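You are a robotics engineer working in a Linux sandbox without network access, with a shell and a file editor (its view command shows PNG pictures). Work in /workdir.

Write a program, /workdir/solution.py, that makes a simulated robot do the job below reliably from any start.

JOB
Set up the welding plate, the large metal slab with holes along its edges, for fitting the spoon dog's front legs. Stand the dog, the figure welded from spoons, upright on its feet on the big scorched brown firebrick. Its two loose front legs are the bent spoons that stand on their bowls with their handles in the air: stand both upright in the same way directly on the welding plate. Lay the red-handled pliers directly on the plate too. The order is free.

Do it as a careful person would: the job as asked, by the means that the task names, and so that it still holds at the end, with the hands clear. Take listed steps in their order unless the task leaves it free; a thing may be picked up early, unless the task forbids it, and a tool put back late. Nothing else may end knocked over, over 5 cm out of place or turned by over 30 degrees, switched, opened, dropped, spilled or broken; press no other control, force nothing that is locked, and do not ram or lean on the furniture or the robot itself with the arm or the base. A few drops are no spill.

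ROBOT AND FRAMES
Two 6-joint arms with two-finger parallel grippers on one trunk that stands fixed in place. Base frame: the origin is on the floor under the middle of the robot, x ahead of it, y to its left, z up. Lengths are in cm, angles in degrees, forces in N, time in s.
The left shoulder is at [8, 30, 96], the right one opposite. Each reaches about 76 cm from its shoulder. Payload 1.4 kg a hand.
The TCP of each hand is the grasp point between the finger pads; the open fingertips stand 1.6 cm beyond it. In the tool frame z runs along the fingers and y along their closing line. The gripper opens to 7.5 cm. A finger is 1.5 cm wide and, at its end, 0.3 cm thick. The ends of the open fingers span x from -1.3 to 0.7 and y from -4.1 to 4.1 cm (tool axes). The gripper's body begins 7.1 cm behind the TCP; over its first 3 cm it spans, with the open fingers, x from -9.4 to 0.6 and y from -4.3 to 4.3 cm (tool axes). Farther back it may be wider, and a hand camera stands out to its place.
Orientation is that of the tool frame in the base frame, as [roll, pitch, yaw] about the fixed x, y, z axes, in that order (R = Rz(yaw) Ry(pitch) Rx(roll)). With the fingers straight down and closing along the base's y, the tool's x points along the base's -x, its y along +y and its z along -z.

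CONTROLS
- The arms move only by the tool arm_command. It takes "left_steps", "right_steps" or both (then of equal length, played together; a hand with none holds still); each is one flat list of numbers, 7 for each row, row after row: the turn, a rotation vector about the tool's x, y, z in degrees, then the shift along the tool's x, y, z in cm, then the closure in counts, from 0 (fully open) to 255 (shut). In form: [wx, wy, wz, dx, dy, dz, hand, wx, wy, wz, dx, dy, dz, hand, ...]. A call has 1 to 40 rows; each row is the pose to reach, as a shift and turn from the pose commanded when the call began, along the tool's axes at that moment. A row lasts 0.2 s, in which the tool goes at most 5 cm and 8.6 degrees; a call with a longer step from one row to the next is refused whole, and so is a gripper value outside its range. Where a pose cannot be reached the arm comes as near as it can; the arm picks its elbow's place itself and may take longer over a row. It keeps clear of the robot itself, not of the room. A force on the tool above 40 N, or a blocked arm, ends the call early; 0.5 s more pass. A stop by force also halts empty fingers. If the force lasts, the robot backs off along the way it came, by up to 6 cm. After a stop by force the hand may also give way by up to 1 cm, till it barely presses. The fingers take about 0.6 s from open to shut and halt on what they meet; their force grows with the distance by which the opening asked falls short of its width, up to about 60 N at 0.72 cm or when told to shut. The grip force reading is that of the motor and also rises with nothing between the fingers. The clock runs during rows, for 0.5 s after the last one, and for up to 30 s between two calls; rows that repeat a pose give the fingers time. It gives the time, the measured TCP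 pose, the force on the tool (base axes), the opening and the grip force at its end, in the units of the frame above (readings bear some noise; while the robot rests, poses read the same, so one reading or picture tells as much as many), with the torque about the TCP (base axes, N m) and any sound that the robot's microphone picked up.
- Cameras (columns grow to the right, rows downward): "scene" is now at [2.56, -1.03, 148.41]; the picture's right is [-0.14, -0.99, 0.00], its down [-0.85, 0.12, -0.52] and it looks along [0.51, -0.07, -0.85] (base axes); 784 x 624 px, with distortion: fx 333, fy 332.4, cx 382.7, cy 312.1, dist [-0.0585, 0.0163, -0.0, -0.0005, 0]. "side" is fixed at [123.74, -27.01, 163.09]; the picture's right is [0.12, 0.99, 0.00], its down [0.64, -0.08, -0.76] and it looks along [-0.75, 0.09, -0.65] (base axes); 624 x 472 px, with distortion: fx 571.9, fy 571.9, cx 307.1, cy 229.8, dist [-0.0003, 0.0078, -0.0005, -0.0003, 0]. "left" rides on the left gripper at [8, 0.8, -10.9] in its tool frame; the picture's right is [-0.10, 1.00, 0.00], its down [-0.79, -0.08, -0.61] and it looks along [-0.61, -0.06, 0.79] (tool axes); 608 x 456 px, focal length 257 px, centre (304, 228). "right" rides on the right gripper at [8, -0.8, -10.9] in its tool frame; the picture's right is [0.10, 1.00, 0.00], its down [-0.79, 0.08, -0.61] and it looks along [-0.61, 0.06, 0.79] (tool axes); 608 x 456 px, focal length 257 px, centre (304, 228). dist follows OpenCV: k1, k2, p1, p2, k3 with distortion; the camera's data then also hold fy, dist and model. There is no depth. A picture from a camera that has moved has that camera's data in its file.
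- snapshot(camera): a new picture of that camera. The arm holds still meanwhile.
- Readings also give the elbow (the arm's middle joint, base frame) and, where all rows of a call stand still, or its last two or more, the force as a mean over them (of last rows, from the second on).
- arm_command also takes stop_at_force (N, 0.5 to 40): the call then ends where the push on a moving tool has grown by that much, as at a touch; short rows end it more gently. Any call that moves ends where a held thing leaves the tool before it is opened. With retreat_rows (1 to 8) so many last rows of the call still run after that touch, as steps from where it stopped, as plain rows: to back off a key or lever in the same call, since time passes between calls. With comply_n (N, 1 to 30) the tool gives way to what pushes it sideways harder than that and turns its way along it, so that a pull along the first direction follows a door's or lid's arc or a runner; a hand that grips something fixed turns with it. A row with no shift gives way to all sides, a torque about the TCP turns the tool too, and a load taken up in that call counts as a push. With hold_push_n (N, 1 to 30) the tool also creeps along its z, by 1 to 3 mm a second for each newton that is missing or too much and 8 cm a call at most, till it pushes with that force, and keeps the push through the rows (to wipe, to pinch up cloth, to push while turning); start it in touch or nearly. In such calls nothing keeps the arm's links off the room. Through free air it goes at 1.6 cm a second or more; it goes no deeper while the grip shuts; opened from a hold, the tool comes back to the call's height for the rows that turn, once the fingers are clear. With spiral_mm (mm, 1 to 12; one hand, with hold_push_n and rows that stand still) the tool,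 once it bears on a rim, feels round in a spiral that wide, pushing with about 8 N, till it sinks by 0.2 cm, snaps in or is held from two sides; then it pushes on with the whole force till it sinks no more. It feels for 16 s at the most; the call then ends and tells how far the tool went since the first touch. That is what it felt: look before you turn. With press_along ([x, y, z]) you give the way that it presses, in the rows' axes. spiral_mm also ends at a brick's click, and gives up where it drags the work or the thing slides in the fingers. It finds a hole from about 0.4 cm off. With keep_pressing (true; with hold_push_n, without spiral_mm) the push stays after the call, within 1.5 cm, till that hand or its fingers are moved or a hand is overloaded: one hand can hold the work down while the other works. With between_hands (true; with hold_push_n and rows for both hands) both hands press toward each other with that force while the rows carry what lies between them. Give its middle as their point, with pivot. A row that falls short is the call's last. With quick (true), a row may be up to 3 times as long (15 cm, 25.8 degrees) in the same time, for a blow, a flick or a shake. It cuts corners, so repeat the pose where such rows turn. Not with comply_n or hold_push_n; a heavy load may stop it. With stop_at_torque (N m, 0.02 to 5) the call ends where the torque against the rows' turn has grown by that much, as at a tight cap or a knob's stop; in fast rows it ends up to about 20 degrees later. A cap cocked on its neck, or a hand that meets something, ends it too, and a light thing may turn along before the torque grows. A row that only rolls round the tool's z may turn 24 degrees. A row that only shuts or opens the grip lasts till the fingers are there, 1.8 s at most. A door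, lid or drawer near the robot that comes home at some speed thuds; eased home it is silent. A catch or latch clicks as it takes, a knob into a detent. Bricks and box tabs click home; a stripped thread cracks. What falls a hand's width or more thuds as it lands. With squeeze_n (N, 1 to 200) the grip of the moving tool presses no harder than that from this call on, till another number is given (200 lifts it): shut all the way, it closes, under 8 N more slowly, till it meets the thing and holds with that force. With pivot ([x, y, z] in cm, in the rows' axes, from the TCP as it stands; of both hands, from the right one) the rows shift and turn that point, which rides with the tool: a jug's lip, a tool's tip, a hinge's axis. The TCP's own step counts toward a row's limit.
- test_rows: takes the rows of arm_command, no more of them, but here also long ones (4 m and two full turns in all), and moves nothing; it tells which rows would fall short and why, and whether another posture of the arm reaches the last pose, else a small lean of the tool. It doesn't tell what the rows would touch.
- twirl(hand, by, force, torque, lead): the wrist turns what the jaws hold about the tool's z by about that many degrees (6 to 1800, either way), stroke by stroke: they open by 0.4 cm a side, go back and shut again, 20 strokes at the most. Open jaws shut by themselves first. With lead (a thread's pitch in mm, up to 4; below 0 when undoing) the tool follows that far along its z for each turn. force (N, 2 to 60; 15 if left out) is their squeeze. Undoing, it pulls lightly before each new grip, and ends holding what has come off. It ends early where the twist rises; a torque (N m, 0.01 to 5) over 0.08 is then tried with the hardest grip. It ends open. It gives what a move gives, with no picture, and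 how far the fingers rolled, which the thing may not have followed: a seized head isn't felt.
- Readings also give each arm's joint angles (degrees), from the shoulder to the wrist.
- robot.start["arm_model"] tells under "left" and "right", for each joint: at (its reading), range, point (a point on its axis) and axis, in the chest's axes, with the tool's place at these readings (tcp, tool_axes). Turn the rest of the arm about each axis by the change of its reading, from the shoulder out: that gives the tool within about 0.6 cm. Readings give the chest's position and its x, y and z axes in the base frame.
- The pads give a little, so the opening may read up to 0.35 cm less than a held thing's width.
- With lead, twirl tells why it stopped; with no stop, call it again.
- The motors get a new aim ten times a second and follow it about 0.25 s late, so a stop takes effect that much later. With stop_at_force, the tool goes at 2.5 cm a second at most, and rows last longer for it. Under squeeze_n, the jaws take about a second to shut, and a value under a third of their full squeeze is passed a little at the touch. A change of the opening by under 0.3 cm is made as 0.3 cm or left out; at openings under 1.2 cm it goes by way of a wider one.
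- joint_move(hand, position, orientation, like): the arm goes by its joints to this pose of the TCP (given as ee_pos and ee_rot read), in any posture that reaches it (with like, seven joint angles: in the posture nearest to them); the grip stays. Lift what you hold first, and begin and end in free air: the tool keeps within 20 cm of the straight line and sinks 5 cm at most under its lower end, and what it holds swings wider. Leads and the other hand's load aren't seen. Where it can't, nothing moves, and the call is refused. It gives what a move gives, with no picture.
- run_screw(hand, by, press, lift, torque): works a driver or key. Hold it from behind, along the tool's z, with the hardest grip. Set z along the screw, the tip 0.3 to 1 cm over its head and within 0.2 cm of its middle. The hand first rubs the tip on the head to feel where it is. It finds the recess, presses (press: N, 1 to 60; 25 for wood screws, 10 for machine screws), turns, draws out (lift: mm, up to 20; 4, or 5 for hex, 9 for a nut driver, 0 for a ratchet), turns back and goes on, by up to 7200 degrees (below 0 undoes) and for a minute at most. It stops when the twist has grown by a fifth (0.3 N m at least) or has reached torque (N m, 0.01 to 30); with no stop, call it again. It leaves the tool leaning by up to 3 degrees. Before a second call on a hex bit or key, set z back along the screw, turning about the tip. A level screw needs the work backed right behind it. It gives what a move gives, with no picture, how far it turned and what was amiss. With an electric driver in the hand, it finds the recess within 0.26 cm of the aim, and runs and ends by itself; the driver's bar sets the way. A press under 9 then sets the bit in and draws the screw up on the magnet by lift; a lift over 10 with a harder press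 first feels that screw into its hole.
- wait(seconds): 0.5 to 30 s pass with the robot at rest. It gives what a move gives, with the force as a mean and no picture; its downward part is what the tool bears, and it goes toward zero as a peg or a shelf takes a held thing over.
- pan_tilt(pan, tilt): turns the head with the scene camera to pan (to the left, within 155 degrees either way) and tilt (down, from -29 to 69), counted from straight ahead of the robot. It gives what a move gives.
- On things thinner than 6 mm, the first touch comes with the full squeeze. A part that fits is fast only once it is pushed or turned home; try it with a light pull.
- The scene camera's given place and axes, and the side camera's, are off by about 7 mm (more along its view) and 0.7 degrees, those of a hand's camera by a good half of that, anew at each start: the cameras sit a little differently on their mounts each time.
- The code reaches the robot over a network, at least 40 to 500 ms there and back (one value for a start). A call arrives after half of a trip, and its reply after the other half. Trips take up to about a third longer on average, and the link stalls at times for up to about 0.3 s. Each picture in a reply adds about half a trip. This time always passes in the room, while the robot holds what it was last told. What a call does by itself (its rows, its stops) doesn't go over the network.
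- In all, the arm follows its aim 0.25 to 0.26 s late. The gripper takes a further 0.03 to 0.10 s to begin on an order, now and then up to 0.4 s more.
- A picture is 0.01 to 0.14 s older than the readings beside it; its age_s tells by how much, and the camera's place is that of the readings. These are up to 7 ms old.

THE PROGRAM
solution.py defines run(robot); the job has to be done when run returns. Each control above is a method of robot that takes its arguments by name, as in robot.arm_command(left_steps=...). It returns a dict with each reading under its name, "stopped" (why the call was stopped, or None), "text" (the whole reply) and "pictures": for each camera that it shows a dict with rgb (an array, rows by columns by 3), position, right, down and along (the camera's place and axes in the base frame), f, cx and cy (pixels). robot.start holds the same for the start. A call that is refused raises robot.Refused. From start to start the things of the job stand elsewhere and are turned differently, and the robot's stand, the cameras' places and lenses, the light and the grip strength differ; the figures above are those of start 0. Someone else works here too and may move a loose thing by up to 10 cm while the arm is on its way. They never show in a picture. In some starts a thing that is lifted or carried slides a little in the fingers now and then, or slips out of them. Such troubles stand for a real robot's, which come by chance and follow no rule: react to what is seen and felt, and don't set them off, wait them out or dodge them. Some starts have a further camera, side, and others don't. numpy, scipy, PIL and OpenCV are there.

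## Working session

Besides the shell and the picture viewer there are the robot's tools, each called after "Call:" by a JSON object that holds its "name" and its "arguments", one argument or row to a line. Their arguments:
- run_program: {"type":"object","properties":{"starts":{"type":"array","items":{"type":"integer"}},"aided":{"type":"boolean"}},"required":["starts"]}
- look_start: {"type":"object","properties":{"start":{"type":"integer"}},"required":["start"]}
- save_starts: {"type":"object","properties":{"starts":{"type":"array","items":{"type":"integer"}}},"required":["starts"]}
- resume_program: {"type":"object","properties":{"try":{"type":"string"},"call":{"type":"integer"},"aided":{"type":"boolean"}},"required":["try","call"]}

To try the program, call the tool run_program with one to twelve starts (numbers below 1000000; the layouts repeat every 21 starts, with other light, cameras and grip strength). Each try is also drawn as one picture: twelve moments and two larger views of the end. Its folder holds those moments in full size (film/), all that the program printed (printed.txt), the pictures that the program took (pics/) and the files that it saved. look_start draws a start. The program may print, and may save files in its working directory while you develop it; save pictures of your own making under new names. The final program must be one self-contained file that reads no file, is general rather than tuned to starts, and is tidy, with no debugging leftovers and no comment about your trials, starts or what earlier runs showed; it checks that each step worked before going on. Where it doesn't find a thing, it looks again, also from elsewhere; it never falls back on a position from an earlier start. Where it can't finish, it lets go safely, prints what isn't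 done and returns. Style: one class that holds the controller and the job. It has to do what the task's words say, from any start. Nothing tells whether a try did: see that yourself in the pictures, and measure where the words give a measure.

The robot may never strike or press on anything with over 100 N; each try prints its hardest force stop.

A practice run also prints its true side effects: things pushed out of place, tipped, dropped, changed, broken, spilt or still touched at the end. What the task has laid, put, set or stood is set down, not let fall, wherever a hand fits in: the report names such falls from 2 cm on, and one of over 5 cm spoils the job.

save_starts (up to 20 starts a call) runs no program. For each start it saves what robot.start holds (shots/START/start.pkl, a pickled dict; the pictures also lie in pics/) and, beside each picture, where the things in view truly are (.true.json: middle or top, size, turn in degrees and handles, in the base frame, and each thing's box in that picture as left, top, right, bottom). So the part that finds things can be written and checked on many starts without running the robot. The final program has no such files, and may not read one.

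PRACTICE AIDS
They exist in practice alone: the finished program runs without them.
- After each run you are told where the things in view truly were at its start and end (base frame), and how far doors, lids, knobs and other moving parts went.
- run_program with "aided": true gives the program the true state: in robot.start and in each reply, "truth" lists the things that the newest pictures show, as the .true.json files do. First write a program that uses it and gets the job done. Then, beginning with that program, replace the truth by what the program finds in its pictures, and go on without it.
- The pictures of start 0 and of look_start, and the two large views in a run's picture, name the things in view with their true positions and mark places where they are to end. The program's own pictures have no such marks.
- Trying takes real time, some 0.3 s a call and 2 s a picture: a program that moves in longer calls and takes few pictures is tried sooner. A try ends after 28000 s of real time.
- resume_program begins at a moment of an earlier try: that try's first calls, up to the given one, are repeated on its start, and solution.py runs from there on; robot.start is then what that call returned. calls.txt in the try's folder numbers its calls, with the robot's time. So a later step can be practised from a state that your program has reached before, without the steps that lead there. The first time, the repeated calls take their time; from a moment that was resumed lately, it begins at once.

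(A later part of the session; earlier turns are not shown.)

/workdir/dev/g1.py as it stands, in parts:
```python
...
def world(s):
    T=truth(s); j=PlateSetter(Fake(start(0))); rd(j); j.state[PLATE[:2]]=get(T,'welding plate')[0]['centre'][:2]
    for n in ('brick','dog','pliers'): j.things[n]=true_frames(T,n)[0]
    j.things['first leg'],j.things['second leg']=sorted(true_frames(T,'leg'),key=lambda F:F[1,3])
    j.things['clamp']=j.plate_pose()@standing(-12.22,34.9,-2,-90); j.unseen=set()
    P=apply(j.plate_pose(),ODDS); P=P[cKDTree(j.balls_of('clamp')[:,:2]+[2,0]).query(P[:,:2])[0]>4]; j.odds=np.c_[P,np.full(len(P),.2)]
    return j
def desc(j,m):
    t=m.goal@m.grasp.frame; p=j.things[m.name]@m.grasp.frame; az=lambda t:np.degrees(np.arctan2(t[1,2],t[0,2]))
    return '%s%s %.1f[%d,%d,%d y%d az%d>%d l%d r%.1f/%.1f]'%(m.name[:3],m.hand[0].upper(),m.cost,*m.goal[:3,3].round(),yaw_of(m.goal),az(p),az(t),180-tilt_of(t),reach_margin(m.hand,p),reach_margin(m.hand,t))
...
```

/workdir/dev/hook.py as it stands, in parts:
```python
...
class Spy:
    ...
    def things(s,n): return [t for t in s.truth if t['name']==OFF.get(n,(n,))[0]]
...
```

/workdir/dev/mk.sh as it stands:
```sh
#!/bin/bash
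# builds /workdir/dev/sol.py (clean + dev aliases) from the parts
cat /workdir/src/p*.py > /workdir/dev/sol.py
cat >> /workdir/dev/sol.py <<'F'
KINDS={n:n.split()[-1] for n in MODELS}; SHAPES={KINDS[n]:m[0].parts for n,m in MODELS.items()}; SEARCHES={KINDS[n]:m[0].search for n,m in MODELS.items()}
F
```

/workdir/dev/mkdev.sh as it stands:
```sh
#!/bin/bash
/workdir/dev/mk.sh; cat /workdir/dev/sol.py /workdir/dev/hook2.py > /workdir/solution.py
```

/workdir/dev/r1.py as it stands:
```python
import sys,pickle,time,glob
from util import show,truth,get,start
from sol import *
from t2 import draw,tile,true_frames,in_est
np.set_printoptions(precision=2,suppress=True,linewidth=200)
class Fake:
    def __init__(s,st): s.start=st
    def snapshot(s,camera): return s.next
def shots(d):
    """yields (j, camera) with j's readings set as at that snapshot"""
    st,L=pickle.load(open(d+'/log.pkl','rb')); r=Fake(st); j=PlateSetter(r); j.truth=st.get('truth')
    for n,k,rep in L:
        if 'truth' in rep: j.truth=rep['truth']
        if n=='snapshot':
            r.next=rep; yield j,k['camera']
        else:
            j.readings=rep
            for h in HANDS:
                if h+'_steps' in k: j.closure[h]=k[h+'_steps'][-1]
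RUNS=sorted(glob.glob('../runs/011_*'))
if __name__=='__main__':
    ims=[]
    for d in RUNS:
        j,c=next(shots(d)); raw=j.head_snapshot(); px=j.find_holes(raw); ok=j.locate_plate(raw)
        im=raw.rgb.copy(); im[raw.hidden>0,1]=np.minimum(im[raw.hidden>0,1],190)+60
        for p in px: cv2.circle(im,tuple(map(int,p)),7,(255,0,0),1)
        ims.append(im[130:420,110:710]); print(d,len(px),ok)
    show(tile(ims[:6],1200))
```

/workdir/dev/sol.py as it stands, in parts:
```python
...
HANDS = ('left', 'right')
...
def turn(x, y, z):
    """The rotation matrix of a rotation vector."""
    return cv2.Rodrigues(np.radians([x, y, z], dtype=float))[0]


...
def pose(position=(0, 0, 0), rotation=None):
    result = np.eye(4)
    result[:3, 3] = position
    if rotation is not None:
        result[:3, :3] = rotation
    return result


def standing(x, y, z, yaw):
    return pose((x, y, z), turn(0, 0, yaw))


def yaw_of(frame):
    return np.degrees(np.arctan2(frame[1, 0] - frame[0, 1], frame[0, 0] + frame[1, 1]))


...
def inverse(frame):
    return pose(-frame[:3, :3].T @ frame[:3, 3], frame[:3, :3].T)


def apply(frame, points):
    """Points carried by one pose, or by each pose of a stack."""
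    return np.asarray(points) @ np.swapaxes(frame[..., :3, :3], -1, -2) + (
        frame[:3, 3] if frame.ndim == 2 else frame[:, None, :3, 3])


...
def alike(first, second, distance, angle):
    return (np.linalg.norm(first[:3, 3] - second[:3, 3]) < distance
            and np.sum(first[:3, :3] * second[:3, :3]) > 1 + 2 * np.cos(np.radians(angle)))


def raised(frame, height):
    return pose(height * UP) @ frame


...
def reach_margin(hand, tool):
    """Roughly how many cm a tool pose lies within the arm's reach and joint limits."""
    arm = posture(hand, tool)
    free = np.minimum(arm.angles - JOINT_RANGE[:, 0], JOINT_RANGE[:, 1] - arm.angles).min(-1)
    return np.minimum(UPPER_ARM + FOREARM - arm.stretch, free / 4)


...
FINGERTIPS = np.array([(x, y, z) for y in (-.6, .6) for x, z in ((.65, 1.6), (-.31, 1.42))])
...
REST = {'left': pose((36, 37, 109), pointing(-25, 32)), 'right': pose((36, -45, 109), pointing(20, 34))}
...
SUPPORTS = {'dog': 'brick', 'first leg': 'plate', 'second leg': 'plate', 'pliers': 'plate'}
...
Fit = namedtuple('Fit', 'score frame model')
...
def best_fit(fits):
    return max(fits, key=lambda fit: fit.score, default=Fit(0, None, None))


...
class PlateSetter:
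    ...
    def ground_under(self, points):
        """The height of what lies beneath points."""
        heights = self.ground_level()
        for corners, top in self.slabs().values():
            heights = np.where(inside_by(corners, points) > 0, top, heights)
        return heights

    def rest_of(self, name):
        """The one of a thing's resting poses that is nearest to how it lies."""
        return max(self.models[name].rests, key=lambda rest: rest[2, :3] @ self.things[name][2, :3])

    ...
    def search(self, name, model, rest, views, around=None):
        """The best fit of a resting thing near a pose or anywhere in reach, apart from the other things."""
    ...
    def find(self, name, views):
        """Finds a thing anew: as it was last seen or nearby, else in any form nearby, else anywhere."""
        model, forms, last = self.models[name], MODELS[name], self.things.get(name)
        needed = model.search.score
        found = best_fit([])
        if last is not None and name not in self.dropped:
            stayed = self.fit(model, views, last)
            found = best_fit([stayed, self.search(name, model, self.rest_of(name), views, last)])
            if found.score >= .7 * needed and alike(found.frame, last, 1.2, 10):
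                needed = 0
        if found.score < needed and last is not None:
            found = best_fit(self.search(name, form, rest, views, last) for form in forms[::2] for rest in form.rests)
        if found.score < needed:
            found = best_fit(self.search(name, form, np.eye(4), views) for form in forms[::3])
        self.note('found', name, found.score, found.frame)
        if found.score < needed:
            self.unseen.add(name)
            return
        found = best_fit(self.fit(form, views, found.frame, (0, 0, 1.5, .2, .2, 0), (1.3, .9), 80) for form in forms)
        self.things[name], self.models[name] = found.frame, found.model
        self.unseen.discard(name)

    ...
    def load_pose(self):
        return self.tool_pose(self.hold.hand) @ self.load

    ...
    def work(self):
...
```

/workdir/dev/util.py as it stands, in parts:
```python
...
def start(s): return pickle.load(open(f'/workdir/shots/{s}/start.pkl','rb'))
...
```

Call:
{"name": "run_program", "arguments": {
  "starts": [1,6,4],
  "aided": true
}}

```text
start 1: the program ran to its end; ended at 70 s after 22 calls; force stops 0; side effects: none; picture: runs/015_start1/film.png
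truly, at the start (base frame, cm): spoon dog middle [58.6, -32.2, 96.2], turned -152.0 degrees; scorched firebrick middle [56.9, -13.2, 88.5], turned -90.0 degrees; bent spoon leg middle [51.9, 5.4, 91.1], turned 99.0 degrees; welding plate middle [53.8, -35.3, 86.0], turned -90.0 degrees; bent spoon leg middle [50.3, 15.8, 91.1], turned -156.0 degrees; pliers middle [58.2, 13.9, 85.8], turned -90.0 degrees; teaspoon middle [46.5, 31.0, 85.4], turned -90.0 degrees; teaspoon middle [54.9, 28.5, 85.4], turned -93.0 degrees; spoon handle middle [49.1, 42.5, 85.4], turned to 0.0 degrees (shut 0.0, open 90.0); spoon handle middle [54.2, 41.5, 85.4], turned to 0.0 degrees (shut 0.0, open 90.0); teaspoon middle [59.7, 28.0, 85.4], turned -86.0 degrees; steel shim middle [43.6, -11.0, 87.3], turned -98.0 degrees; spoon handle middle [59.8, 41.5, 85.4], turned to 0.0 degrees (shut 0.0, open 90.0); spoon handle offcut middle [45.4, -10.5, 87.5], turned -112.0 degrees; tablespoon middle [49.0, 53.4, 85.5], turned -89.0 degrees; top bench drawer middle [58.0, 20.2, 71.5], slid to 0.0 (shut 0.0, open 38.0)
truly, at the end (base frame, cm): spoon dog middle [58.6, -32.2, 96.2], turned -152.0 degrees; scorched firebrick middle [56.9, -13.2, 88.5], turned -90.0 degrees; bent spoon leg middle [51.9, 5.4, 91.1], turned 99.0 degrees; welding plate middle [53.8, -35.3, 86.0], turned -90.0 degrees; bent spoon leg middle [50.3, 15.8, 91.1], turned -156.0 degrees; pliers middle [58.2, 13.9, 85.8], turned -90.0 degrees; teaspoon middle [46.5, 31.0, 85.4], turned -90.0 degrees; spoon handle middle [49.1, 42.5, 85.4], turned to 0.0 degrees (shut 0.0, open 90.0); steel shim middle [43.6, -11.0, 87.3], turned -98.0 degrees; spoon handle offcut middle [45.4, -10.5, 87.5], turned -112.0 degrees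; spoon handle middle [54.2, 41.5, 85.4], turned to 0.0 degrees (shut 0.0, open 90.0); teaspoon middle [54.9, 28.5, 85.4], turned -93.0 degrees; tablespoon middle [49.0, 53.4, 85.5], turned -89.0 degrees; spoon handle middle [59.8, 41.5, 85.4], turned to 0.0 degrees (shut 0.0, open 90.0); teaspoon middle [59.7, 28.0, 85.4], turned -86.0 degrees; tablespoon middle [54.6, 52.4, 85.5], turned -92.0 degrees
truly, parts that move: spoon handle turns from 0 (shut) to 90 (open) degrees: 0 at the start, 0 to 0 on the way, 0 at the end; spoon handle turns from 0 (shut) to 90 (open) degrees: 0 at the start, 0 to 0 on the way, 0 at the end; spoon handle turns from 0 (shut) to 90 (open) degrees: 0 at the start, 0 to 0 on the way, 0 at the end; top bench drawer slides from 0 (shut) to 380 (open) mm: 0 at the start, 0 to 0 on the way, 0 at the end; earth clamp lever turns from 0 (shut) to 22 (open) degrees: -1 at the start, -1 to -1 on the way, -1 at the end; torch trigger slides from 0 (shut) to 5 (open) mm: -0 at the start, -0 to -0 on the way, -0 at the end
~~~~~~~^^^^^^
  File "solution.py", line 1451, in make
    self.approach(move)
    ~~~~~~~~~~~~~^^^^^^
  File "solution.py", line 1335, in approach
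    self.check_others(name, views)
    ~~~~~~~~~~~~~~~~~^^^^^^^^^^^^^
  File "solution.py", line 1311, in check_others
    for frame in [self.things[name]] + [self.load_pose()] * bool(self.hold):
                                        ~~~~~~~~~~~~~~^^
  File "solution.py", line 1358, in load_pose
    return self.tool_pose(self.hold.hand) @ self.load
                          ^^^^^^^^^^^^^^
AttributeError: 'NoneType' object has no attribute 'hand'

start 6: the program ran to its end; ended at 64 s after 22 calls; force stops 0; side effects: none; picture: runs/015_start6/film.png
truly, at the start (base frame, cm): spoon dog middle [58.6, -22.2, 96.2], turned -152.0 degrees; scorched firebrick middle [56.9, -3.2, 88.5], turned -90.0 degrees; bent spoon leg middle [48.9, 16.6, 91.1], turned 25.0 degrees; welding plate middle [53.8, -25.3, 86.0], turned -90.0 degrees; bent spoon leg middle [46.0, 28.1, 91.1], turned 62.0 degrees; pliers middle [58.2, 23.9, 85.8], turned -90.0 degrees; teaspoon middle [46.5, 41.0, 85.4], turned -90.0 degrees; earth clamp middle [41.3, 9.6, 86.2], turned -90.0 degrees; earth clamp lever middle [41.3, 10.0, 89.8], turned to -1.0 degrees (shut 0.0, open 22.0); teaspoon middle [54.9, 38.5, 85.4], turned -93.0 degrees; spoon handle middle [49.1, 52.5, 85.4], turned to 0.0 degrees (shut 0.0, open 90.0); teaspoon middle [59.7, 38.0, 85.4], turned -86.0 degrees; steel shim middle [43.6, -1.0, 87.3], turned -98.0 degrees; spoon handle middle [54.2, 51.5, 85.4], turned to 0.0 degrees (shut 0.0, open 90.0); top bench drawer middle [58.0, 30.2, 71.5], slid to 0.0 (shut 0.0, open 38.0); spoon handle offcut middle [45.4, -0.5, 87.5], turned -112.0 degrees
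truly, at the end (base frame, cm): spoon dog middle [58.6, -22.2, 96.2], turned -152.0 degrees; scorched firebrick middle [56.9, -3.2, 88.5], turned -90.0 degrees; bent spoon leg middle [48.9, 16.6, 91.1], turned 25.0 degrees; welding plate middle [53.8, -25.3, 86.0], turned -90.0 degrees; bent spoon leg middle [46.0, 28.1, 91.1], turned 62.0 degrees; pliers middle [58.2, 23.9, 85.8], turned -90.0 degrees; teaspoon middle [46.5, 41.0, 85.4], turned -90.0 degrees; steel shim middle [43.6, -1.0, 87.3], turned -98.0 degrees; spoon handle offcut middle [45.4, -0.5, 87.5], turned -112.0 degrees; teaspoon middle [54.9, 38.5, 85.4], turned -93.0 degrees; spoon handle middle [49.1, 52.5, 85.4], turned to 0.0 degrees (shut 0.0, open 90.0); spoon handle middle [54.2, 51.5, 85.4], turned to 0.0 degrees (shut 0.0, open 90.0); earth clamp lever middle [41.3, 10.0, 89.8], turned to -1.0 degrees (shut 0.0, open 22.0); teaspoon middle [59.7, 38.0, 85.4], turned -86.0 degrees; white firebrick middle [58.9, -51.1, 88.4], turned -90.0 degrees; earth clamp middle [41.3, 9.6, 86.2], turned -90.0 degrees
truly, parts that move: earth clamp lever turns from 0 (shut) to 22 (open) degrees: -1 at the start, -1 to -1 on the way, -1 at the end; spoon handle turns from 0 (shut) to 90 (open) degrees: 0 at the start, 0 to 0 on the way, 0 at the end; spoon handle turns from 0 (shut) to 90 (open) degrees: 0 at the start, 0 to 0 on the way, 0 at the end; top bench drawer slides from 0 (shut) to 380 (open) mm: 0 at the start, 0 to 0 on the way, 0 at the end; spoon handle turns from 0 (shut) to 90 (open) degrees: 0 at the start, 0 to 0 on the way, 0 at the end
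~~~~~~~^^^^^^
  File "solution.py", line 1451, in make
    self.approach(move)
    ~~~~~~~~~~~~~^^^^^^
  File "solution.py", line 1335, in approach
    self.check_others(name, views)
    ~~~~~~~~~~~~~~~~~^^^^^^^^^^^^^
  File "solution.py", line 1311, in check_others
    for frame in [self.things[name]] + [self.load_pose()] * bool(self.hold):
                                        ~~~~~~~~~~~~~~^^
  File "solution.py", line 1358, in load_pose
    return self.tool_pose(self.hold.hand) @ self.load
                          ^^^^^^^^^^^^^^
AttributeError: 'NoneType' object has no attribute 'hand'

start 4: the program ran to its end; ended at 64 s after 22 calls; force stops 0; side effects: none; picture: runs/015_start4/film.png
truly, at the start (base frame, cm): spoon dog middle [63.6, -27.2, 96.2], turned -152.0 degrees; scorched firebrick middle [61.9, -8.2, 88.5], turned -90.0 degrees; bent spoon leg middle [55.2, 12.0, 91.1], turned 48.0 degrees; welding plate middle [58.8, -30.3, 86.0], turned -90.0 degrees; bent spoon leg middle [52.7, 23.1, 91.1], turned -101.0 degrees; pliers middle [63.2, 18.9, 85.8], turned -90.0 degrees; teaspoon middle [51.5, 36.0, 85.4], turned -90.0 degrees; teaspoon middle [59.9, 33.5, 85.4], turned -93.0 degrees; spoon handle middle [54.1, 47.5, 85.4], turned to 0.0 degrees (shut 0.0, open 90.0); teaspoon middle [64.7, 33.0, 85.4], turned -86.0 degrees; spoon handle middle [59.2, 46.5, 85.4], turned to 0.0 degrees (shut 0.0, open 90.0); earth clamp middle [46.3, 4.6, 86.2], turned -90.0 degrees; earth clamp lever middle [46.3, 5.0, 89.8], turned to -1.0 degrees (shut 0.0, open 22.0); top bench drawer middle [63.0, 25.2, 71.5], slid to 0.0 (shut 0.0, open 38.0); spoon handle middle [64.8, 46.5, 85.4], turned to 0.0 degrees (shut 0.0, open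 90.0); steel shim middle [48.6, -6.0, 87.3], turned -98.0 degrees
truly, at the end (base frame, cm): spoon dog middle [63.6, -27.2, 96.2], turned -152.0 degrees; scorched firebrick middle [61.9, -8.2, 88.5], turned -90.0 degrees; bent spoon leg middle [55.2, 12.0, 91.1], turned 48.0 degrees; welding plate middle [58.8, -30.3, 86.0], turned -90.0 degrees; bent spoon leg middle [52.7, 23.1, 91.1], turned -101.0 degrees; pliers middle [63.2, 18.9, 85.8], turned -90.0 degrees; teaspoon middle [51.5, 36.0, 85.4], turned -90.0 degrees; steel shim middle [48.6, -6.0, 87.3], turned -98.0 degrees; spoon handle offcut middle [50.4, -5.5, 87.5], turned -112.0 degrees; spoon handle middle [54.1, 47.5, 85.4], turned to 0.0 degrees (shut 0.0, open 90.0); teaspoon middle [59.9, 33.5, 85.4], turned -93.0 degrees; spoon handle middle [59.2, 46.5, 85.4], turned to 0.0 degrees (shut 0.0, open 90.0); white firebrick middle [63.9, -56.1, 88.4], turned -90.0 degrees; tablespoon middle [54.0, 58.4, 85.5], turned -89.0 degrees; teaspoon middle [64.7, 33.0, 85.4], turned -86.0 degrees; earth clamp lever middle [46.3, 5.0, 89.8], turned to -1.0 degrees (shut 0.0, open 22.0)
truly, parts that move: spoon handle turns from 0 (shut) to 90 (open) degrees: 0 at the start, 0 to 0 on the way, 0 at the end; spoon handle turns from 0 (shut) to 90 (open) degrees: 0 at the start, 0 to 0 on the way, 0 at the end; earth clamp lever turns from 0 (shut) to 22 (open) degrees: -1 at the start, -1 to -1 on the way, -1 at the end; top bench drawer slides from 0 (shut) to 380 (open) mm: 0 at the start, 0 to 0 on the way, 0 at the end; spoon handle turns from 0 (shut) to 90 (open) degrees: 0 at the start, 0 to 0 on the way, 0 at the end
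~~~~~~~^^^^^^
  File "solution.py", line 1451, in make
    self.approach(move)
    ~~~~~~~~~~~~~^^^^^^
  File "solution.py", line 1335, in approach
    self.check_others(name, views)
    ~~~~~~~~~~~~~~~~~^^^^^^^^^^^^^
  File "solution.py", line 1311, in check_others
    for frame in [self.things[name]] + [self.load_pose()] * bool(self.hold):
                                        ~~~~~~~~~~~~~~^^
  File "solution.py", line 1358, in load_pose
    return self.tool_pose(self.hold.hand) @ self.load
                          ^^^^^^^^^^^^^^
AttributeError: 'NoneType' object has no attribute 'hand'
```

```bash
cd /workdir/src && python - <<'E'
p=open('p9_job.py').read()
p=p.replace('''        for frame in [self.things[name]] + [self.load_pose()] * bool(self.hold):
''','''        for frame in (self.things[name], self.load_pose() if self.hold else self.things[name]):
''')
open('p9_job.py','w').write(p)
p=open('p6_survey.py').read()
p=p.replace('''        if found.score < needed:
            found = best_fit(self.search(name, form, np.eye(4), views) for form in forms[::3])
''','''        for form in forms[::3]:
            if found.score < needed:
                found = self.search(name, form, np.eye(4), views)
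''')
open('p6_survey.py','w').write(p)
E
cd ../dev && ./mk.sh && cat > mock.py <<'E'
"""kinematic mock: exercises the control flow (vision results are overridden by the truth)"""
from g1 import *
import itertools
class Rob:
    class Refused(Exception): pass
    def __init__(s,w,ev):
        s.T=dict(w.things); s.w=w; s.pose={h:REST[h].copy() for h in HANDS}; s.cmd=dict(s.pose); s.wd=dict.fromkeys(HANDS,7.5); s.held=None; s.n=0; s.ev=ev; s.lifts=0
        s.pics=start(0)['pictures']; s.start=s.read()
    def read(s,stopped=None):
        r=dict(stopped=stopped,text='')
        for h in HANDS: r[h+'_ee_pos']=s.pose[h][:3,3].copy(); r[h+'_ee_rot']=Rotation.from_matrix(s.pose[h][:3,:3]).as_euler('xyz',degrees=True); r[h+'_gripper_width']=s.wd[h]
        return r
    def snapshot(s,camera): return {'pictures':{camera:s.pics[camera]}}
    def arm_command(s,**k):
        s.n+=1; (key,rows),=k.items(); h=key[:-6]; base=s.cmd[h]; prev=base
        for w in np.reshape(rows,(-1,7)):
            t=base@pose(w[3:6],turn(*w[:3])); assert alike(t,prev,5,8.6),'step'; prev=t; s.cmd[h]=t
            if reach_margin(h,t)<-.2: print('REACH',reach_margin(h,t))
            P=apply(t,FINGERTIPS)
            if s.held: P=np.vstack([P,apply(t@s.held[1],s.j.models[s.held[0]].balls[:,:3])-[0,0,.7*(s.held[0]=='pliers')]])
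            t=raised(t,max((s.w.ground_under(P)-P[:,2]).max(),0)); s.pose[h]=t; o=7.5*(1-w[6]/255)
            if s.held:
                n=s.held[0]; s.T[n]=t@s.held[1]; s.steps+=1
                if o>1.5 or(o>.5 and s.wd[h]<.5): s.held=None; s.wd[h]=o
                elif s.ev.get('slip')==(s.lifts,s.steps):
                    F=s.T[n]; s.T[n]=standing(*F[:2,3],s.w.ground_under(F[:3,3]),yaw_of(F))@s.j.models[n].rests[s.ev.get('rest',0)]; s.held=None; s.wd[h]=0; s.cmd[h]=t; return s.read('the held thing left the tool')
                elif s.ev.get('stop')==(s.lifts,s.steps): s.cmd[h]=t; return s.read('force')
            else:
                if o<.1 and s.wd[h]>.1:
                    for n in SUPPORTS:
                        if np.linalg.norm(apply(s.T[n],s.j.models[n].balls[:,:3])-t[:3,3],axis=1).min()<2: s.held=n,inverse(t)@s.T[n]; s.lifts+=1; s.steps=0; o=np.mean(s.cur.grasp.widths)
                s.wd[h]=o
        return s.read()
class M(PlateSetter):
    def note(s,*a):
        if a[0]=='move': s.robot.cur=a[1]; print(desc(s,a[1]),end=' ',flush=True)
        if a[0]=='trouble': print('!!',a[1],end=' ')
    def start_up(s): s.state=s.robot.w.state; s.odds=s.robot.w.odds
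    def hand_look(s,h): return s.snapshot(h),True
    def map_odds(s,h): pass
    def find(s,n,v):
        F=s.robot.T[n]; s.things[n]=F; s.unseen.discard(n); r=s.rest_of(n); G=F@inverse(r); s.things[n]=standing(*G[:2,3],s.ground_under(G[:3,3]) if n in SUPPORTS else G[2,3],yaw_of(G))@r
    def fit(s,m,v,F,*a): return Fit(1,F,m)
    def measure_load(s,v): l=s.load; super().measure_load(v); s.load=l; return True
if __name__=='__main__':
    r=Rob(world(int(sys.argv[1])),eval(sys.argv[2]) if len(sys.argv)>2 else {}); j=r.j=M(r); j.work(); print('calls',r.n)
E
export OMP_NUM_THREADS=1 OPENBLAS_NUM_THREADS=1; python mock.py 0 "dict(slip=(2,15))" & python mock.py 20 "dict(stop=(1,25))" > o1.txt 2>&1; wait; cat o1.txt; python -m pyflakes sol.py 2>&1 | head
```

```text
dogR 1.1[58,-8,90 y-109 az-55>-13 l48 r9.0/4.1] firR 1.7[56,-38,87 y100 az14>16 l55 r3.6/14.2] !! the right arm stopped: the held thing left the tool firR 1.2[54,-28,87 y100 az21>23 l36 r4.8/9.6] secL 3.1[45,-19,87 y-120 az-5>-36 l55 r11.2/3.3] secR 0.6[49,-44,87 y-120 az-43>-43 l36 r8.5/11.4] pliL 2.3[44,-23,87 y-90 az-71>-71 l43 r6.8/2.6] calls 102
dogR 1.4[54,-12,90 y-130 az-55>-33 l48 r11.1/6.6] !! the right arm stopped: force dogR 1.4[54,-12,90 y-130 az-55>-33 l48 r11.1/6.6] firR 1.6[42,-47,87 y80 az-1>0 l45 r3.4/14.2] secR 3.3[58,-41,87 y-80 az3>3 l55 r3.6/11.8] pliL 4.0[38,-26,87 y-109 az-71>-91 l43 r11.2/2.2] calls 96
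python3.13: No module named pyflakes
```

```bash
cd /workdir/dev && ./mkdev.sh
```

```text
(no output)
```

Call:
{"name": "run_program", "arguments": {
  "starts": [1,6,4],
  "aided": true
}}

```text
start 1: the program ran to its end; ended at 404 s after 173 calls; force stops 0; side effects: none; picture: runs/016_start1/film.png
truly, at the start (base frame, cm): spoon dog middle [58.6, -32.2, 96.2], turned -152.0 degrees; scorched firebrick middle [56.9, -13.2, 88.5], turned -90.0 degrees; bent spoon leg middle [51.9, 5.4, 91.1], turned 99.0 degrees; welding plate middle [53.8, -35.3, 86.0], turned -90.0 degrees; bent spoon leg middle [50.3, 15.8, 91.1], turned -156.0 degrees; pliers middle [58.2, 13.9, 85.8], turned -90.0 degrees; teaspoon middle [46.5, 31.0, 85.4], turned -90.0 degrees; teaspoon middle [54.9, 28.5, 85.4], turned -93.0 degrees; spoon handle middle [49.1, 42.5, 85.4], turned to 0.0 degrees (shut 0.0, open 90.0); spoon handle middle [54.2, 41.5, 85.4], turned to 0.0 degrees (shut 0.0, open 90.0); teaspoon middle [59.7, 28.0, 85.4], turned -86.0 degrees; steel shim middle [43.6, -11.0, 87.3], turned -98.0 degrees; spoon handle middle [59.8, 41.5, 85.4], turned to 0.0 degrees (shut 0.0, open 90.0); spoon handle offcut middle [45.4, -10.5, 87.5], turned -112.0 degrees; tablespoon middle [49.0, 53.4, 85.5], turned -89.0 degrees; top bench drawer middle [58.0, 20.2, 71.5], slid to 0.0 (shut 0.0, open 38.0)
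truly, at the end (base frame, cm): spoon dog middle [59.2, -8.4, 99.1], turned -105.0 degrees; scorched firebrick middle [56.9, -13.2, 88.5], turned -90.0 degrees; bent spoon leg middle [45.3, -40.0, 93.1], turned 97.0 degrees; welding plate middle [53.8, -35.3, 86.0], turned -90.0 degrees; bent spoon leg middle [55.6, -37.7, 93.1], turned -152.0 degrees; pliers middle [43.6, -27.0, 87.8], turned -92.0 degrees; teaspoon middle [46.5, 31.0, 85.4], turned -90.0 degrees; spoon handle middle [49.1, 42.5, 85.4], turned to 0.0 degrees (shut 0.0, open 90.0); spoon handle middle [54.2, 41.5, 85.4], turned to 0.0 degrees (shut 0.0, open 90.0); teaspoon middle [54.9, 28.5, 85.4], turned -93.0 degrees; tablespoon middle [49.0, 53.4, 85.5], turned -89.0 degrees; spoon handle middle [59.8, 41.5, 85.4], turned to 0.0 degrees (shut 0.0, open 90.0); teaspoon middle [59.7, 28.0, 85.4], turned -86.0 degrees; tablespoon middle [54.6, 52.4, 85.5], turned -92.0 degrees; white firebrick middle [58.9, -61.1, 88.4], turned -90.0 degrees; tablespoon middle [59.4, 52.4, 85.5], turned -88.0 degrees
truly, parts that move: spoon handle turns from 0 (shut) to 90 (open) degrees: 0 at the start, 0 to 0 on the way, 0 at the end; spoon handle turns from 0 (shut) to 90 (open) degrees: 0 at the start, 0 to 0 on the way, 0 at the end; spoon handle turns from 0 (shut) to 90 (open) degrees: 0 at the start, 0 to 0 on the way, 0 at the end; top bench drawer slides from 0 (shut) to 380 (open) mm: 0 at the start, 0 to 0 on the way, 0 at the end; earth clamp lever turns from 0 (shut) to 22 (open) degrees: -1 at the start, -1.1 to -1 on the way, -1 at the end; torch trigger slides from 0 (shut) to 5 (open) mm: -0 at the start, -0 to -0 on the way, -0 at the end; spoon handle turns from 0 (shut) to 90 (open) degrees: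 0 at the start, 0 to 0 on the way, 0 at the end
93 the first leg has been moved

start 6: the program ran to its end; ended at 484 s after 207 calls; force stops 0; side effects: front leg tipped; front leg was dropped, not set down; bent spoon leg was let fall 6 cm into its place; picture: runs/016_start6/film.png
truly, at the start (base frame, cm): spoon dog middle [58.6, -22.2, 96.2], turned -152.0 degrees; scorched firebrick middle [56.9, -3.2, 88.5], turned -90.0 degrees; bent spoon leg middle [48.9, 16.6, 91.1], turned 25.0 degrees; welding plate middle [53.8, -25.3, 86.0], turned -90.0 degrees; bent spoon leg middle [46.0, 28.1, 91.1], turned 62.0 degrees; pliers middle [58.2, 23.9, 85.8], turned -90.0 degrees; teaspoon middle [46.5, 41.0, 85.4], turned -90.0 degrees; earth clamp middle [41.3, 9.6, 86.2], turned -90.0 degrees; earth clamp lever middle [41.3, 10.0, 89.8], turned to -1.0 degrees (shut 0.0, open 22.0); teaspoon middle [54.9, 38.5, 85.4], turned -93.0 degrees; spoon handle middle [49.1, 52.5, 85.4], turned to 0.0 degrees (shut 0.0, open 90.0); teaspoon middle [59.7, 38.0, 85.4], turned -86.0 degrees; steel shim middle [43.6, -1.0, 87.3], turned -98.0 degrees; spoon handle middle [54.2, 51.5, 85.4], turned to 0.0 degrees (shut 0.0, open 90.0); top bench drawer middle [58.0, 30.2, 71.5], slid to 0.0 (shut 0.0, open 38.0); spoon handle offcut middle [45.4, -0.5, 87.5], turned -112.0 degrees
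truly, at the end (base frame, cm): spoon dog middle [60.4, 2.0, 99.1], turned -108.0 degrees; scorched firebrick middle [56.9, -3.2, 88.5], turned -90.0 degrees; bent spoon leg middle [50.1, 25.1, 86.8], turned -28.0 degrees; welding plate middle [53.8, -25.3, 86.0], turned -90.0 degrees; bent spoon leg middle [52.9, -25.1, 93.1], turned 41.0 degrees; pliers middle [44.7, -19.3, 87.8], turned -90.0 degrees; teaspoon middle [46.5, 41.0, 85.4], turned -90.0 degrees; teaspoon middle [54.9, 38.5, 85.4], turned -93.0 degrees; spoon handle middle [49.1, 52.5, 85.4], turned to 0.0 degrees (shut 0.0, open 90.0); white firebrick middle [58.9, -51.1, 88.4], turned -90.0 degrees; spoon handle middle [54.2, 51.5, 85.4], turned to 0.0 degrees (shut 0.0, open 90.0); teaspoon middle [59.7, 38.0, 85.4], turned -86.0 degrees; earth clamp lever middle [41.3, 10.0, 89.8], turned to -1.0 degrees (shut 0.0, open 22.0); earth clamp middle [41.3, 9.6, 86.2], turned -90.0 degrees; spoon handle middle [59.8, 51.5, 85.4], turned to 0.0 degrees (shut 0.0, open 90.0); tablespoon middle [49.0, 63.4, 85.5], turned -89.0 degrees
truly, parts that move: earth clamp lever turns from 0 (shut) to 22 (open) degrees: -1 at the start, -1 to -1 on the way, -1 at the end; spoon handle turns from 0 (shut) to 90 (open) degrees: 0 at the start, 0 to 0 on the way, 0 at the end; spoon handle turns from 0 (shut) to 90 (open) degrees: 0 at the start, 0 to 0 on the way, 0 at the end; top bench drawer slides from 0 (shut) to 380 (open) mm: 0 at the start, 0 to 0 on the way, 0 at the end; spoon handle turns from 0 (shut) to 90 (open) degrees: 0 at the start, 0 to 0 on the way, 0 at the end; torch trigger slides from 0 (shut) to 5 (open) mm: -0 at the start, -0 to -0 on the way, -0 at the end; spoon handle turns from 0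 (shut) to 90 (open) degrees: 0 at the start, 0 to 0 on the way, 0 at the end
139 the right arm stopped: stopped in row 4 (right hand): the held thing left the tool; the commanded pose is now the measured one
Not done: the second leg has not been seen in its place on the plate.

start 4: the program ran to its end; ended at 432 s after 224 calls; force stops 0; side effects: none; picture: runs/016_start4/film.png
truly, at the start (base frame, cm): spoon dog middle [63.6, -27.2, 96.2], turned -152.0 degrees; scorched firebrick middle [61.9, -8.2, 88.5], turned -90.0 degrees; bent spoon leg middle [55.2, 12.0, 91.1], turned 48.0 degrees; welding plate middle [58.8, -30.3, 86.0], turned -90.0 degrees; bent spoon leg middle [52.7, 23.1, 91.1], turned -101.0 degrees; pliers middle [63.2, 18.9, 85.8], turned -90.0 degrees; teaspoon middle [51.5, 36.0, 85.4], turned -90.0 degrees; teaspoon middle [59.9, 33.5, 85.4], turned -93.0 degrees; spoon handle middle [54.1, 47.5, 85.4], turned to 0.0 degrees (shut 0.0, open 90.0); teaspoon middle [64.7, 33.0, 85.4], turned -86.0 degrees; spoon handle middle [59.2, 46.5, 85.4], turned to 0.0 degrees (shut 0.0, open 90.0); earth clamp middle [46.3, 4.6, 86.2], turned -90.0 degrees; earth clamp lever middle [46.3, 5.0, 89.8], turned to -1.0 degrees (shut 0.0, open 22.0); top bench drawer middle [63.0, 25.2, 71.5], slid to 0.0 (shut 0.0, open 38.0); spoon handle middle [64.8, 46.5, 85.4], turned to 0.0 degrees (shut 0.0, open 90.0); steel shim middle [48.6, -6.0, 87.3], turned -98.0 degrees
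truly, at the end (base frame, cm): spoon dog middle [63.2, -2.8, 99.1], turned -87.0 degrees; scorched firebrick middle [61.9, -8.2, 88.5], turned -90.0 degrees; bent spoon leg middle [50.5, -42.3, 93.1], turned 39.0 degrees; welding plate middle [58.8, -30.3, 86.0], turned -90.0 degrees; bent spoon leg middle [54.6, -23.7, 93.1], turned -117.0 degrees; pliers middle [47.4, -23.2, 87.8], turned -90.0 degrees; teaspoon middle [51.5, 36.0, 85.4], turned -90.0 degrees; spoon handle middle [54.1, 47.5, 85.4], turned to 0.0 degrees (shut 0.0, open 90.0); teaspoon middle [59.9, 33.5, 85.4], turned -93.0 degrees; spoon handle middle [59.2, 46.5, 85.4], turned to 0.0 degrees (shut 0.0, open 90.0); white firebrick middle [63.9, -56.1, 88.4], turned -90.0 degrees; tablespoon middle [54.0, 58.4, 85.5], turned -89.0 degrees; teaspoon middle [64.7, 33.0, 85.4], turned -86.0 degrees; spoon handle middle [64.8, 46.5, 85.4], turned to 0.0 degrees (shut 0.0, open 90.0); earth clamp lever middle [46.3, 5.0, 89.8], turned to -1.0 degrees (shut 0.0, open 22.0); tablespoon middle [59.6, 57.4, 85.5], turned -92.0 degrees
truly, parts that move: spoon handle turns from 0 (shut) to 90 (open) degrees: 0 at the start, 0 to 0 on the way, 0 at the end; spoon handle turns from 0 (shut) to 90 (open) degrees: 0 at the start, 0 to 0 on the way, 0 at the end; earth clamp lever turns from 0 (shut) to 22 (open) degrees: -1 at the start, -1 to -1 on the way, -1 at the end; top bench drawer slides from 0 (shut) to 380 (open) mm: 0 at the start, 0 to 0 on the way, 0 at the end; spoon handle turns from 0 (shut) to 90 (open) degrees: 0 at the start, 0 to 0 on the way, 0 at the end; torch trigger slides from 0 (shut) to 5 (open) mm: -0 at the start, -0 to -0 on the way, -0 at the end; spoon handle turns from 0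 (shut) to 90 (open) degrees: 0 at the start, 0 to 0 on the way, 0 at the end
```

```bash
cd /workdir/dev; export OMP_NUM_THREADS=1 OPENBLAS_NUM_THREADS=1; python an.py 6 1 4 | cut -c1-420
```

```text
../runs/016_start6 207 cpu 252
 [sec 0.23 0.6,0.4,0.0 y2 t0/0]
17 dogR 1.4 az-57 l55 w0.0 (53,-25)>(58,-3): near 0.29 -0.1,-0.2,0.0 y-2 t0/0; w0.17 -0.2,-0.2,0.0 y-2 t0/0; load 0.28 -0.1,-0.0,0.2 y-2 t1/1; g0.7(58,-3); load 0.28 0.0,-0.1,0.2 y-1 t2/3; dn4 -0.1; land 0.1,-0.1,0.1 y-2 t1/0; rel -0.2,-0.1,0.2 y-2 t0/0; [dog 0.20 0.1,-0.2,0.2 y-1 t0/0]
52 firL 2.8 az-17 l45 w0.0 (45,27)>(45,-15): near 0.45 0.2,0.4,0.0 y1 t0/0; w0.13 0.2,0.4,0.0 y1 t0/0; load 0.46 0.2,0.5,0.1 y1 t1/0; g2.5(45,-15); load 0.39 0.3,0.3,-0.1 y1 t1/2; o[pli 0.44>0.17] dn7 -0.2; land 0.3,0.2,-0.1 y1 t1/0; rel -0.0,0.6,0.1 y2 t0/0; [bri 0.26 -0.1,-0.1,0.2 y0 t0/0] [dog 0.20 0.2,-0.2,0.3 y-1 t0/0]
87 firR 0.8 az-39 l36 w0.0 (45,-15)>(47,-38): near 0.47 0.3,0.3,0.0 y2 t0/0; w0.11 0.2,0.3,0.0 y-0 t0/0; load 0.48 0.4,0.2,0.0 y1 t2/0; g0.1(52,-26); load 0.49 0.3,0.2,0.1 y1 t0/2; dn7 0.1; land 0.3,0.2,0.1 y1 t0/1; rel 0.2,0.3,-0.0 y-0 t0/0; [dog 0.20 0.1,-0.2,0.3 y-1 t0/0]
123 secR 3.0 az21 l54 w0.7 (48,15)>(46,-39): near 0.22 0.8,0.5,0.1 y-2 t0/0; w1.14 0.8,0.5,0.1 y-2 t0/0; load 0.27 0.7,0.6,0.2 y-2 t5/0; g0.9(46,-39); !!139 the right arm stopped: stopped in row 4 (right hand): the held thing left the tool; the commanded pose is now the measured one [dog 0.19 -0.2,-0.7,0.3 y-0 t0/0] [sec 0.16 -0.6,-21.4,0.0 y138 t0/0] [sec 0.17 -2.7,26.8,4.3 y147 t0/94] [sec 0.15 -0.7,-21.1,0.0 y143 
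157 pliL 5.5 az-71 l43 w0.8 (59,23)>(43,-20): near 0.46 0.1,-0.0,-0.0 y0 t0/1; dn5 0.4; w1.35 0.1,-0.0,-0.0 y1 t0/1; load 0.21 0.0,-0.2,0.3 y1 t2/1; g4.7(44,-20); load 0.13 -0.1,-0.1,0.6 y1 t4/3; dn5 0.4; land -0.2,-0.2,0.5 y1 t1/1; rel -0.6,0.2,-0.0 y1 t0/1; [dog 0.20 0.0,-0.3,0.2 y-0 t0/0] [sec 0.15 -0.8,-21.3,0.0 y141 t0/0] [sec 0.17 -2.1,26.9,4.3 y144 t0/94] [sec 0.15 -1.8,27.0,4.3 y137 t0/94]
../runs/016_start1 173 cpu 164
17 dogR 1.0 az-54 l48 w0.0 (54,-33)>(58,-12): near 0.27 -0.1,-0.2,0.1 y-1 t0/0; w0.20 -0.2,-0.2,0.1 y-2 t0/1; load 0.29 -0.2,0.0,0.2 y-2 t1/2; g0.5(58,-12); load 0.24 0.1,-0.2,0.4 y-1 t2/2; dn4 0.1; land 0.7,-0.4,0.3 y-5 t1/2; rel 0.6,-0.3,0.3 y-6 t0/0; [dog 0.21 0.1,-0.3,0.3 y-1 t0/0]
53 firR 2.2 az24 l54 w0.7 (50,17)>(59,-27): near 0.38 -0.1,0.1,0.1 y1 t0/0; w1.26 -0.1,-0.0,0.1 y1 t0/0; load 0.24 -0.2,0.1,0.2 y0 t2/1; g1.2(56,-36); load 0.36 0.1,0.1,-0.0 y1 t0/1; dn7 -0.1; land 0.1,0.1,-0.0 y1 t1/2; rel -0.4,-0.1,0.2 y1 t0/0; [bri 0.26 -0.1,-0.0,0.4 y0 t0/0] [dog 0.18 0.0,-0.3,0.5 y0 t0/0]
88 secR 1.5 az20 l45 w0.0 (52,6)>(46,-48): near 0.31 0.2,0.3,0.0 y1 t0/0; o[fir 0.34>0.04] [fir 0.20 -3.2,-18.8,0.0 y-24 t0/0] !!93 the first leg has been moved [dog 0.19 0.1,-0.3,0.5 y0 t0/0] [fir 0.14 -3.6,-18.5,0.0 y-25 t0/0] [sec 0.23 0.3,0.7,0.0 y0 t0/0]
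98 secR 1.4 az20 l45 w0.0 (51,6)>(47,-39): near 0.30 0.2,0.3,0.0 y1 t0/0; w0.13 0.1,0.0,0.0 y-0 t0/0; load 0.27 0.4,0.4,-0.2 y1 t1/0; g0.7(46,-39); load 0.50 0.3,0.3,0.1 y1 t3/1; dn6 0.0; land 0.4,0.4,0.0 y2 t1/3; rel -0.4,0.1,0.0 y2 t0/0; [bri 0.25 -0.3,0.1,0.4 y0 t0/0] [dog 0.19 -0.0,-0.3,0.5 y0 t0/0] [fir 0.14 7.2,-16.2,0.0 y88 t0/0]
133 pliL 3.3 az-58 l46 w0.8 (58,15)>(44,-26): near 0.50 0.1,0.3,-0.0 y1 t0/1; dn7 0.5; w1.36 -0.5,0.3,-0.0 y2 t0/1; load 0.26 0.0,0.2,0.2 y2 t4/1; g2.6(44,-26); load 0.11 -0.0,0.1,0.5 y1 t3/3; dn4 0.1; land -0.1,-0.1,0.1 y1 t2/1; rel -0.8,0.3,-0.0 y1 t0/1; [bri 0.24 -0.2,-0.0,0.4 y0 t0/0] [dog 0.19 -0.0,-0.2,0.5 y-0 t0/0] [pli 0.28 0.1,-0.1,0.0 y1 t0/1] [fir 0.16 7.4,-16.2,0.0 y90 t0/0]
../runs/016_start4 224 cpu 172
 [sec 0.23 0.3,0.2,0.0 y1 t0/0]
17 dogR 1.4 az-57 l55 w0.0 (58,-30)>(62,-8): near 0.31 -0.1,-0.1,0.1 y-1 t0/0; w0.19 -0.1,-0.1,0.1 y-2 t0/0; load 0.27 0.0,-0.2,0.1 y-2 t0/0; g0.8(62,-8); load 0.28 0.3,-0.2,0.1 y-1 t0/1; dn5 -0.1; land 0.8,-0.2,0.1 y-4 t2/1; rel -0.0,-0.4,0.2 y-3 t0/0;
53 firL 3.0 az-19 l55 w0.0 (52,23)>(49,-17): near 0.42 0.2,0.0,-0.0 y-1 t0/0; w0.13 0.1,0.2,-0.0 y-0 t0/0; load 0.36 0.2,0.0,0.1 y1 t1/1; g2.5(49,-17); load 0.38 0.1,0.0,0.0 y1 t1/1; dn6 -0.2; land 0.1,0.0,-0.0 y-0 t0/2; rel 0.4,-0.1,0.1 y-0 t0/0; [dog 0.21 0.3,-0.3,0.3 y-1 t0/0]
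86 firR 0.6 az-41 l36 w0.0 (48,-16)>(52,-42): near 0.46 0.2,0.1,0.0 y-2 t0/0; w0.13 -0.0,0.1,0.0 y0 t0/0; load 0.46 0.2,-0.0,-0.0 y-3 t1/0; g0.1(55,-23); load 0.45 0.3,0.1,0.1 y-4 t1/1; dn6 0.0; land 0.3,0.1,0.0 y-3 t1/1; rel 0.6,0.2,-0.0 y-3 t0/0; [dog 0.21 0.4,-0.3,0.3 y-0 t0/0]
119 secL 3.4 az-33 l55 w0.0 (54,11)>(49,-17): near 0.35 0.3,0.2,-0.0 y0 t0/0; w0.13 0.2,0.1,-0.0 y0 t0/0; load 0.36 0.3,0.4,0.1 y-1 t1/1; g3.0(49,-17); load 0.39 0.4,0.2,0.1 y-0 t2/2; dn6 -0.1; land 0.5,0.3,-0.0 y-1 t0/1; rel 0.5,0.3,0.0 y1 t0/0; [dog 0.20 0.4,-0.3,0.3 y0 t0/0]
153 secR 0.8 az-37 l36 w0.0 (48,-17)>(53,-38): near 0.48 0.4,0.3,0.1 y0 t0/0; w0.13 0.3,0.3,0.1 y-1 t0/0; load 0.42 0.3,0.3,0.1 y2 t0/0; g0.2(50,-42); load 0.44 0.4,0.1,-0.1 y0 t1/1; dn7 -0.3; land 0.4,0.1,-0.2 y-0 t0/1; rel 0.6,-0.0,0.0 y1 t0/0; [dog 0.20 0.2,-0.3,0.3 y-1 t0/0]
186 pliL 2.8 az-59 l46 w0.8 (63,19)>(47,-23): near 0.47 0.1,-0.2,-0.0 y1 t0/1; dn6 0.5; w1.34 -0.6,-0.2,-0.0 y2 t0/1; load 0.25 -0.2,-0.2,0.4 y-0 t2/1; g1.9(47,-23); load 0.16 0.1,-0.4,0.4 y2 t2/2; o[fir 0.17>0.06] dn4 0.3; land -0.3,-0.3,0.4 y-1 t1/1; rel -0.5,0.1,-0.0 y-0 t0/1; [dog 0.19 0.4,-0.3,0.3 y-0 t0/0]
```

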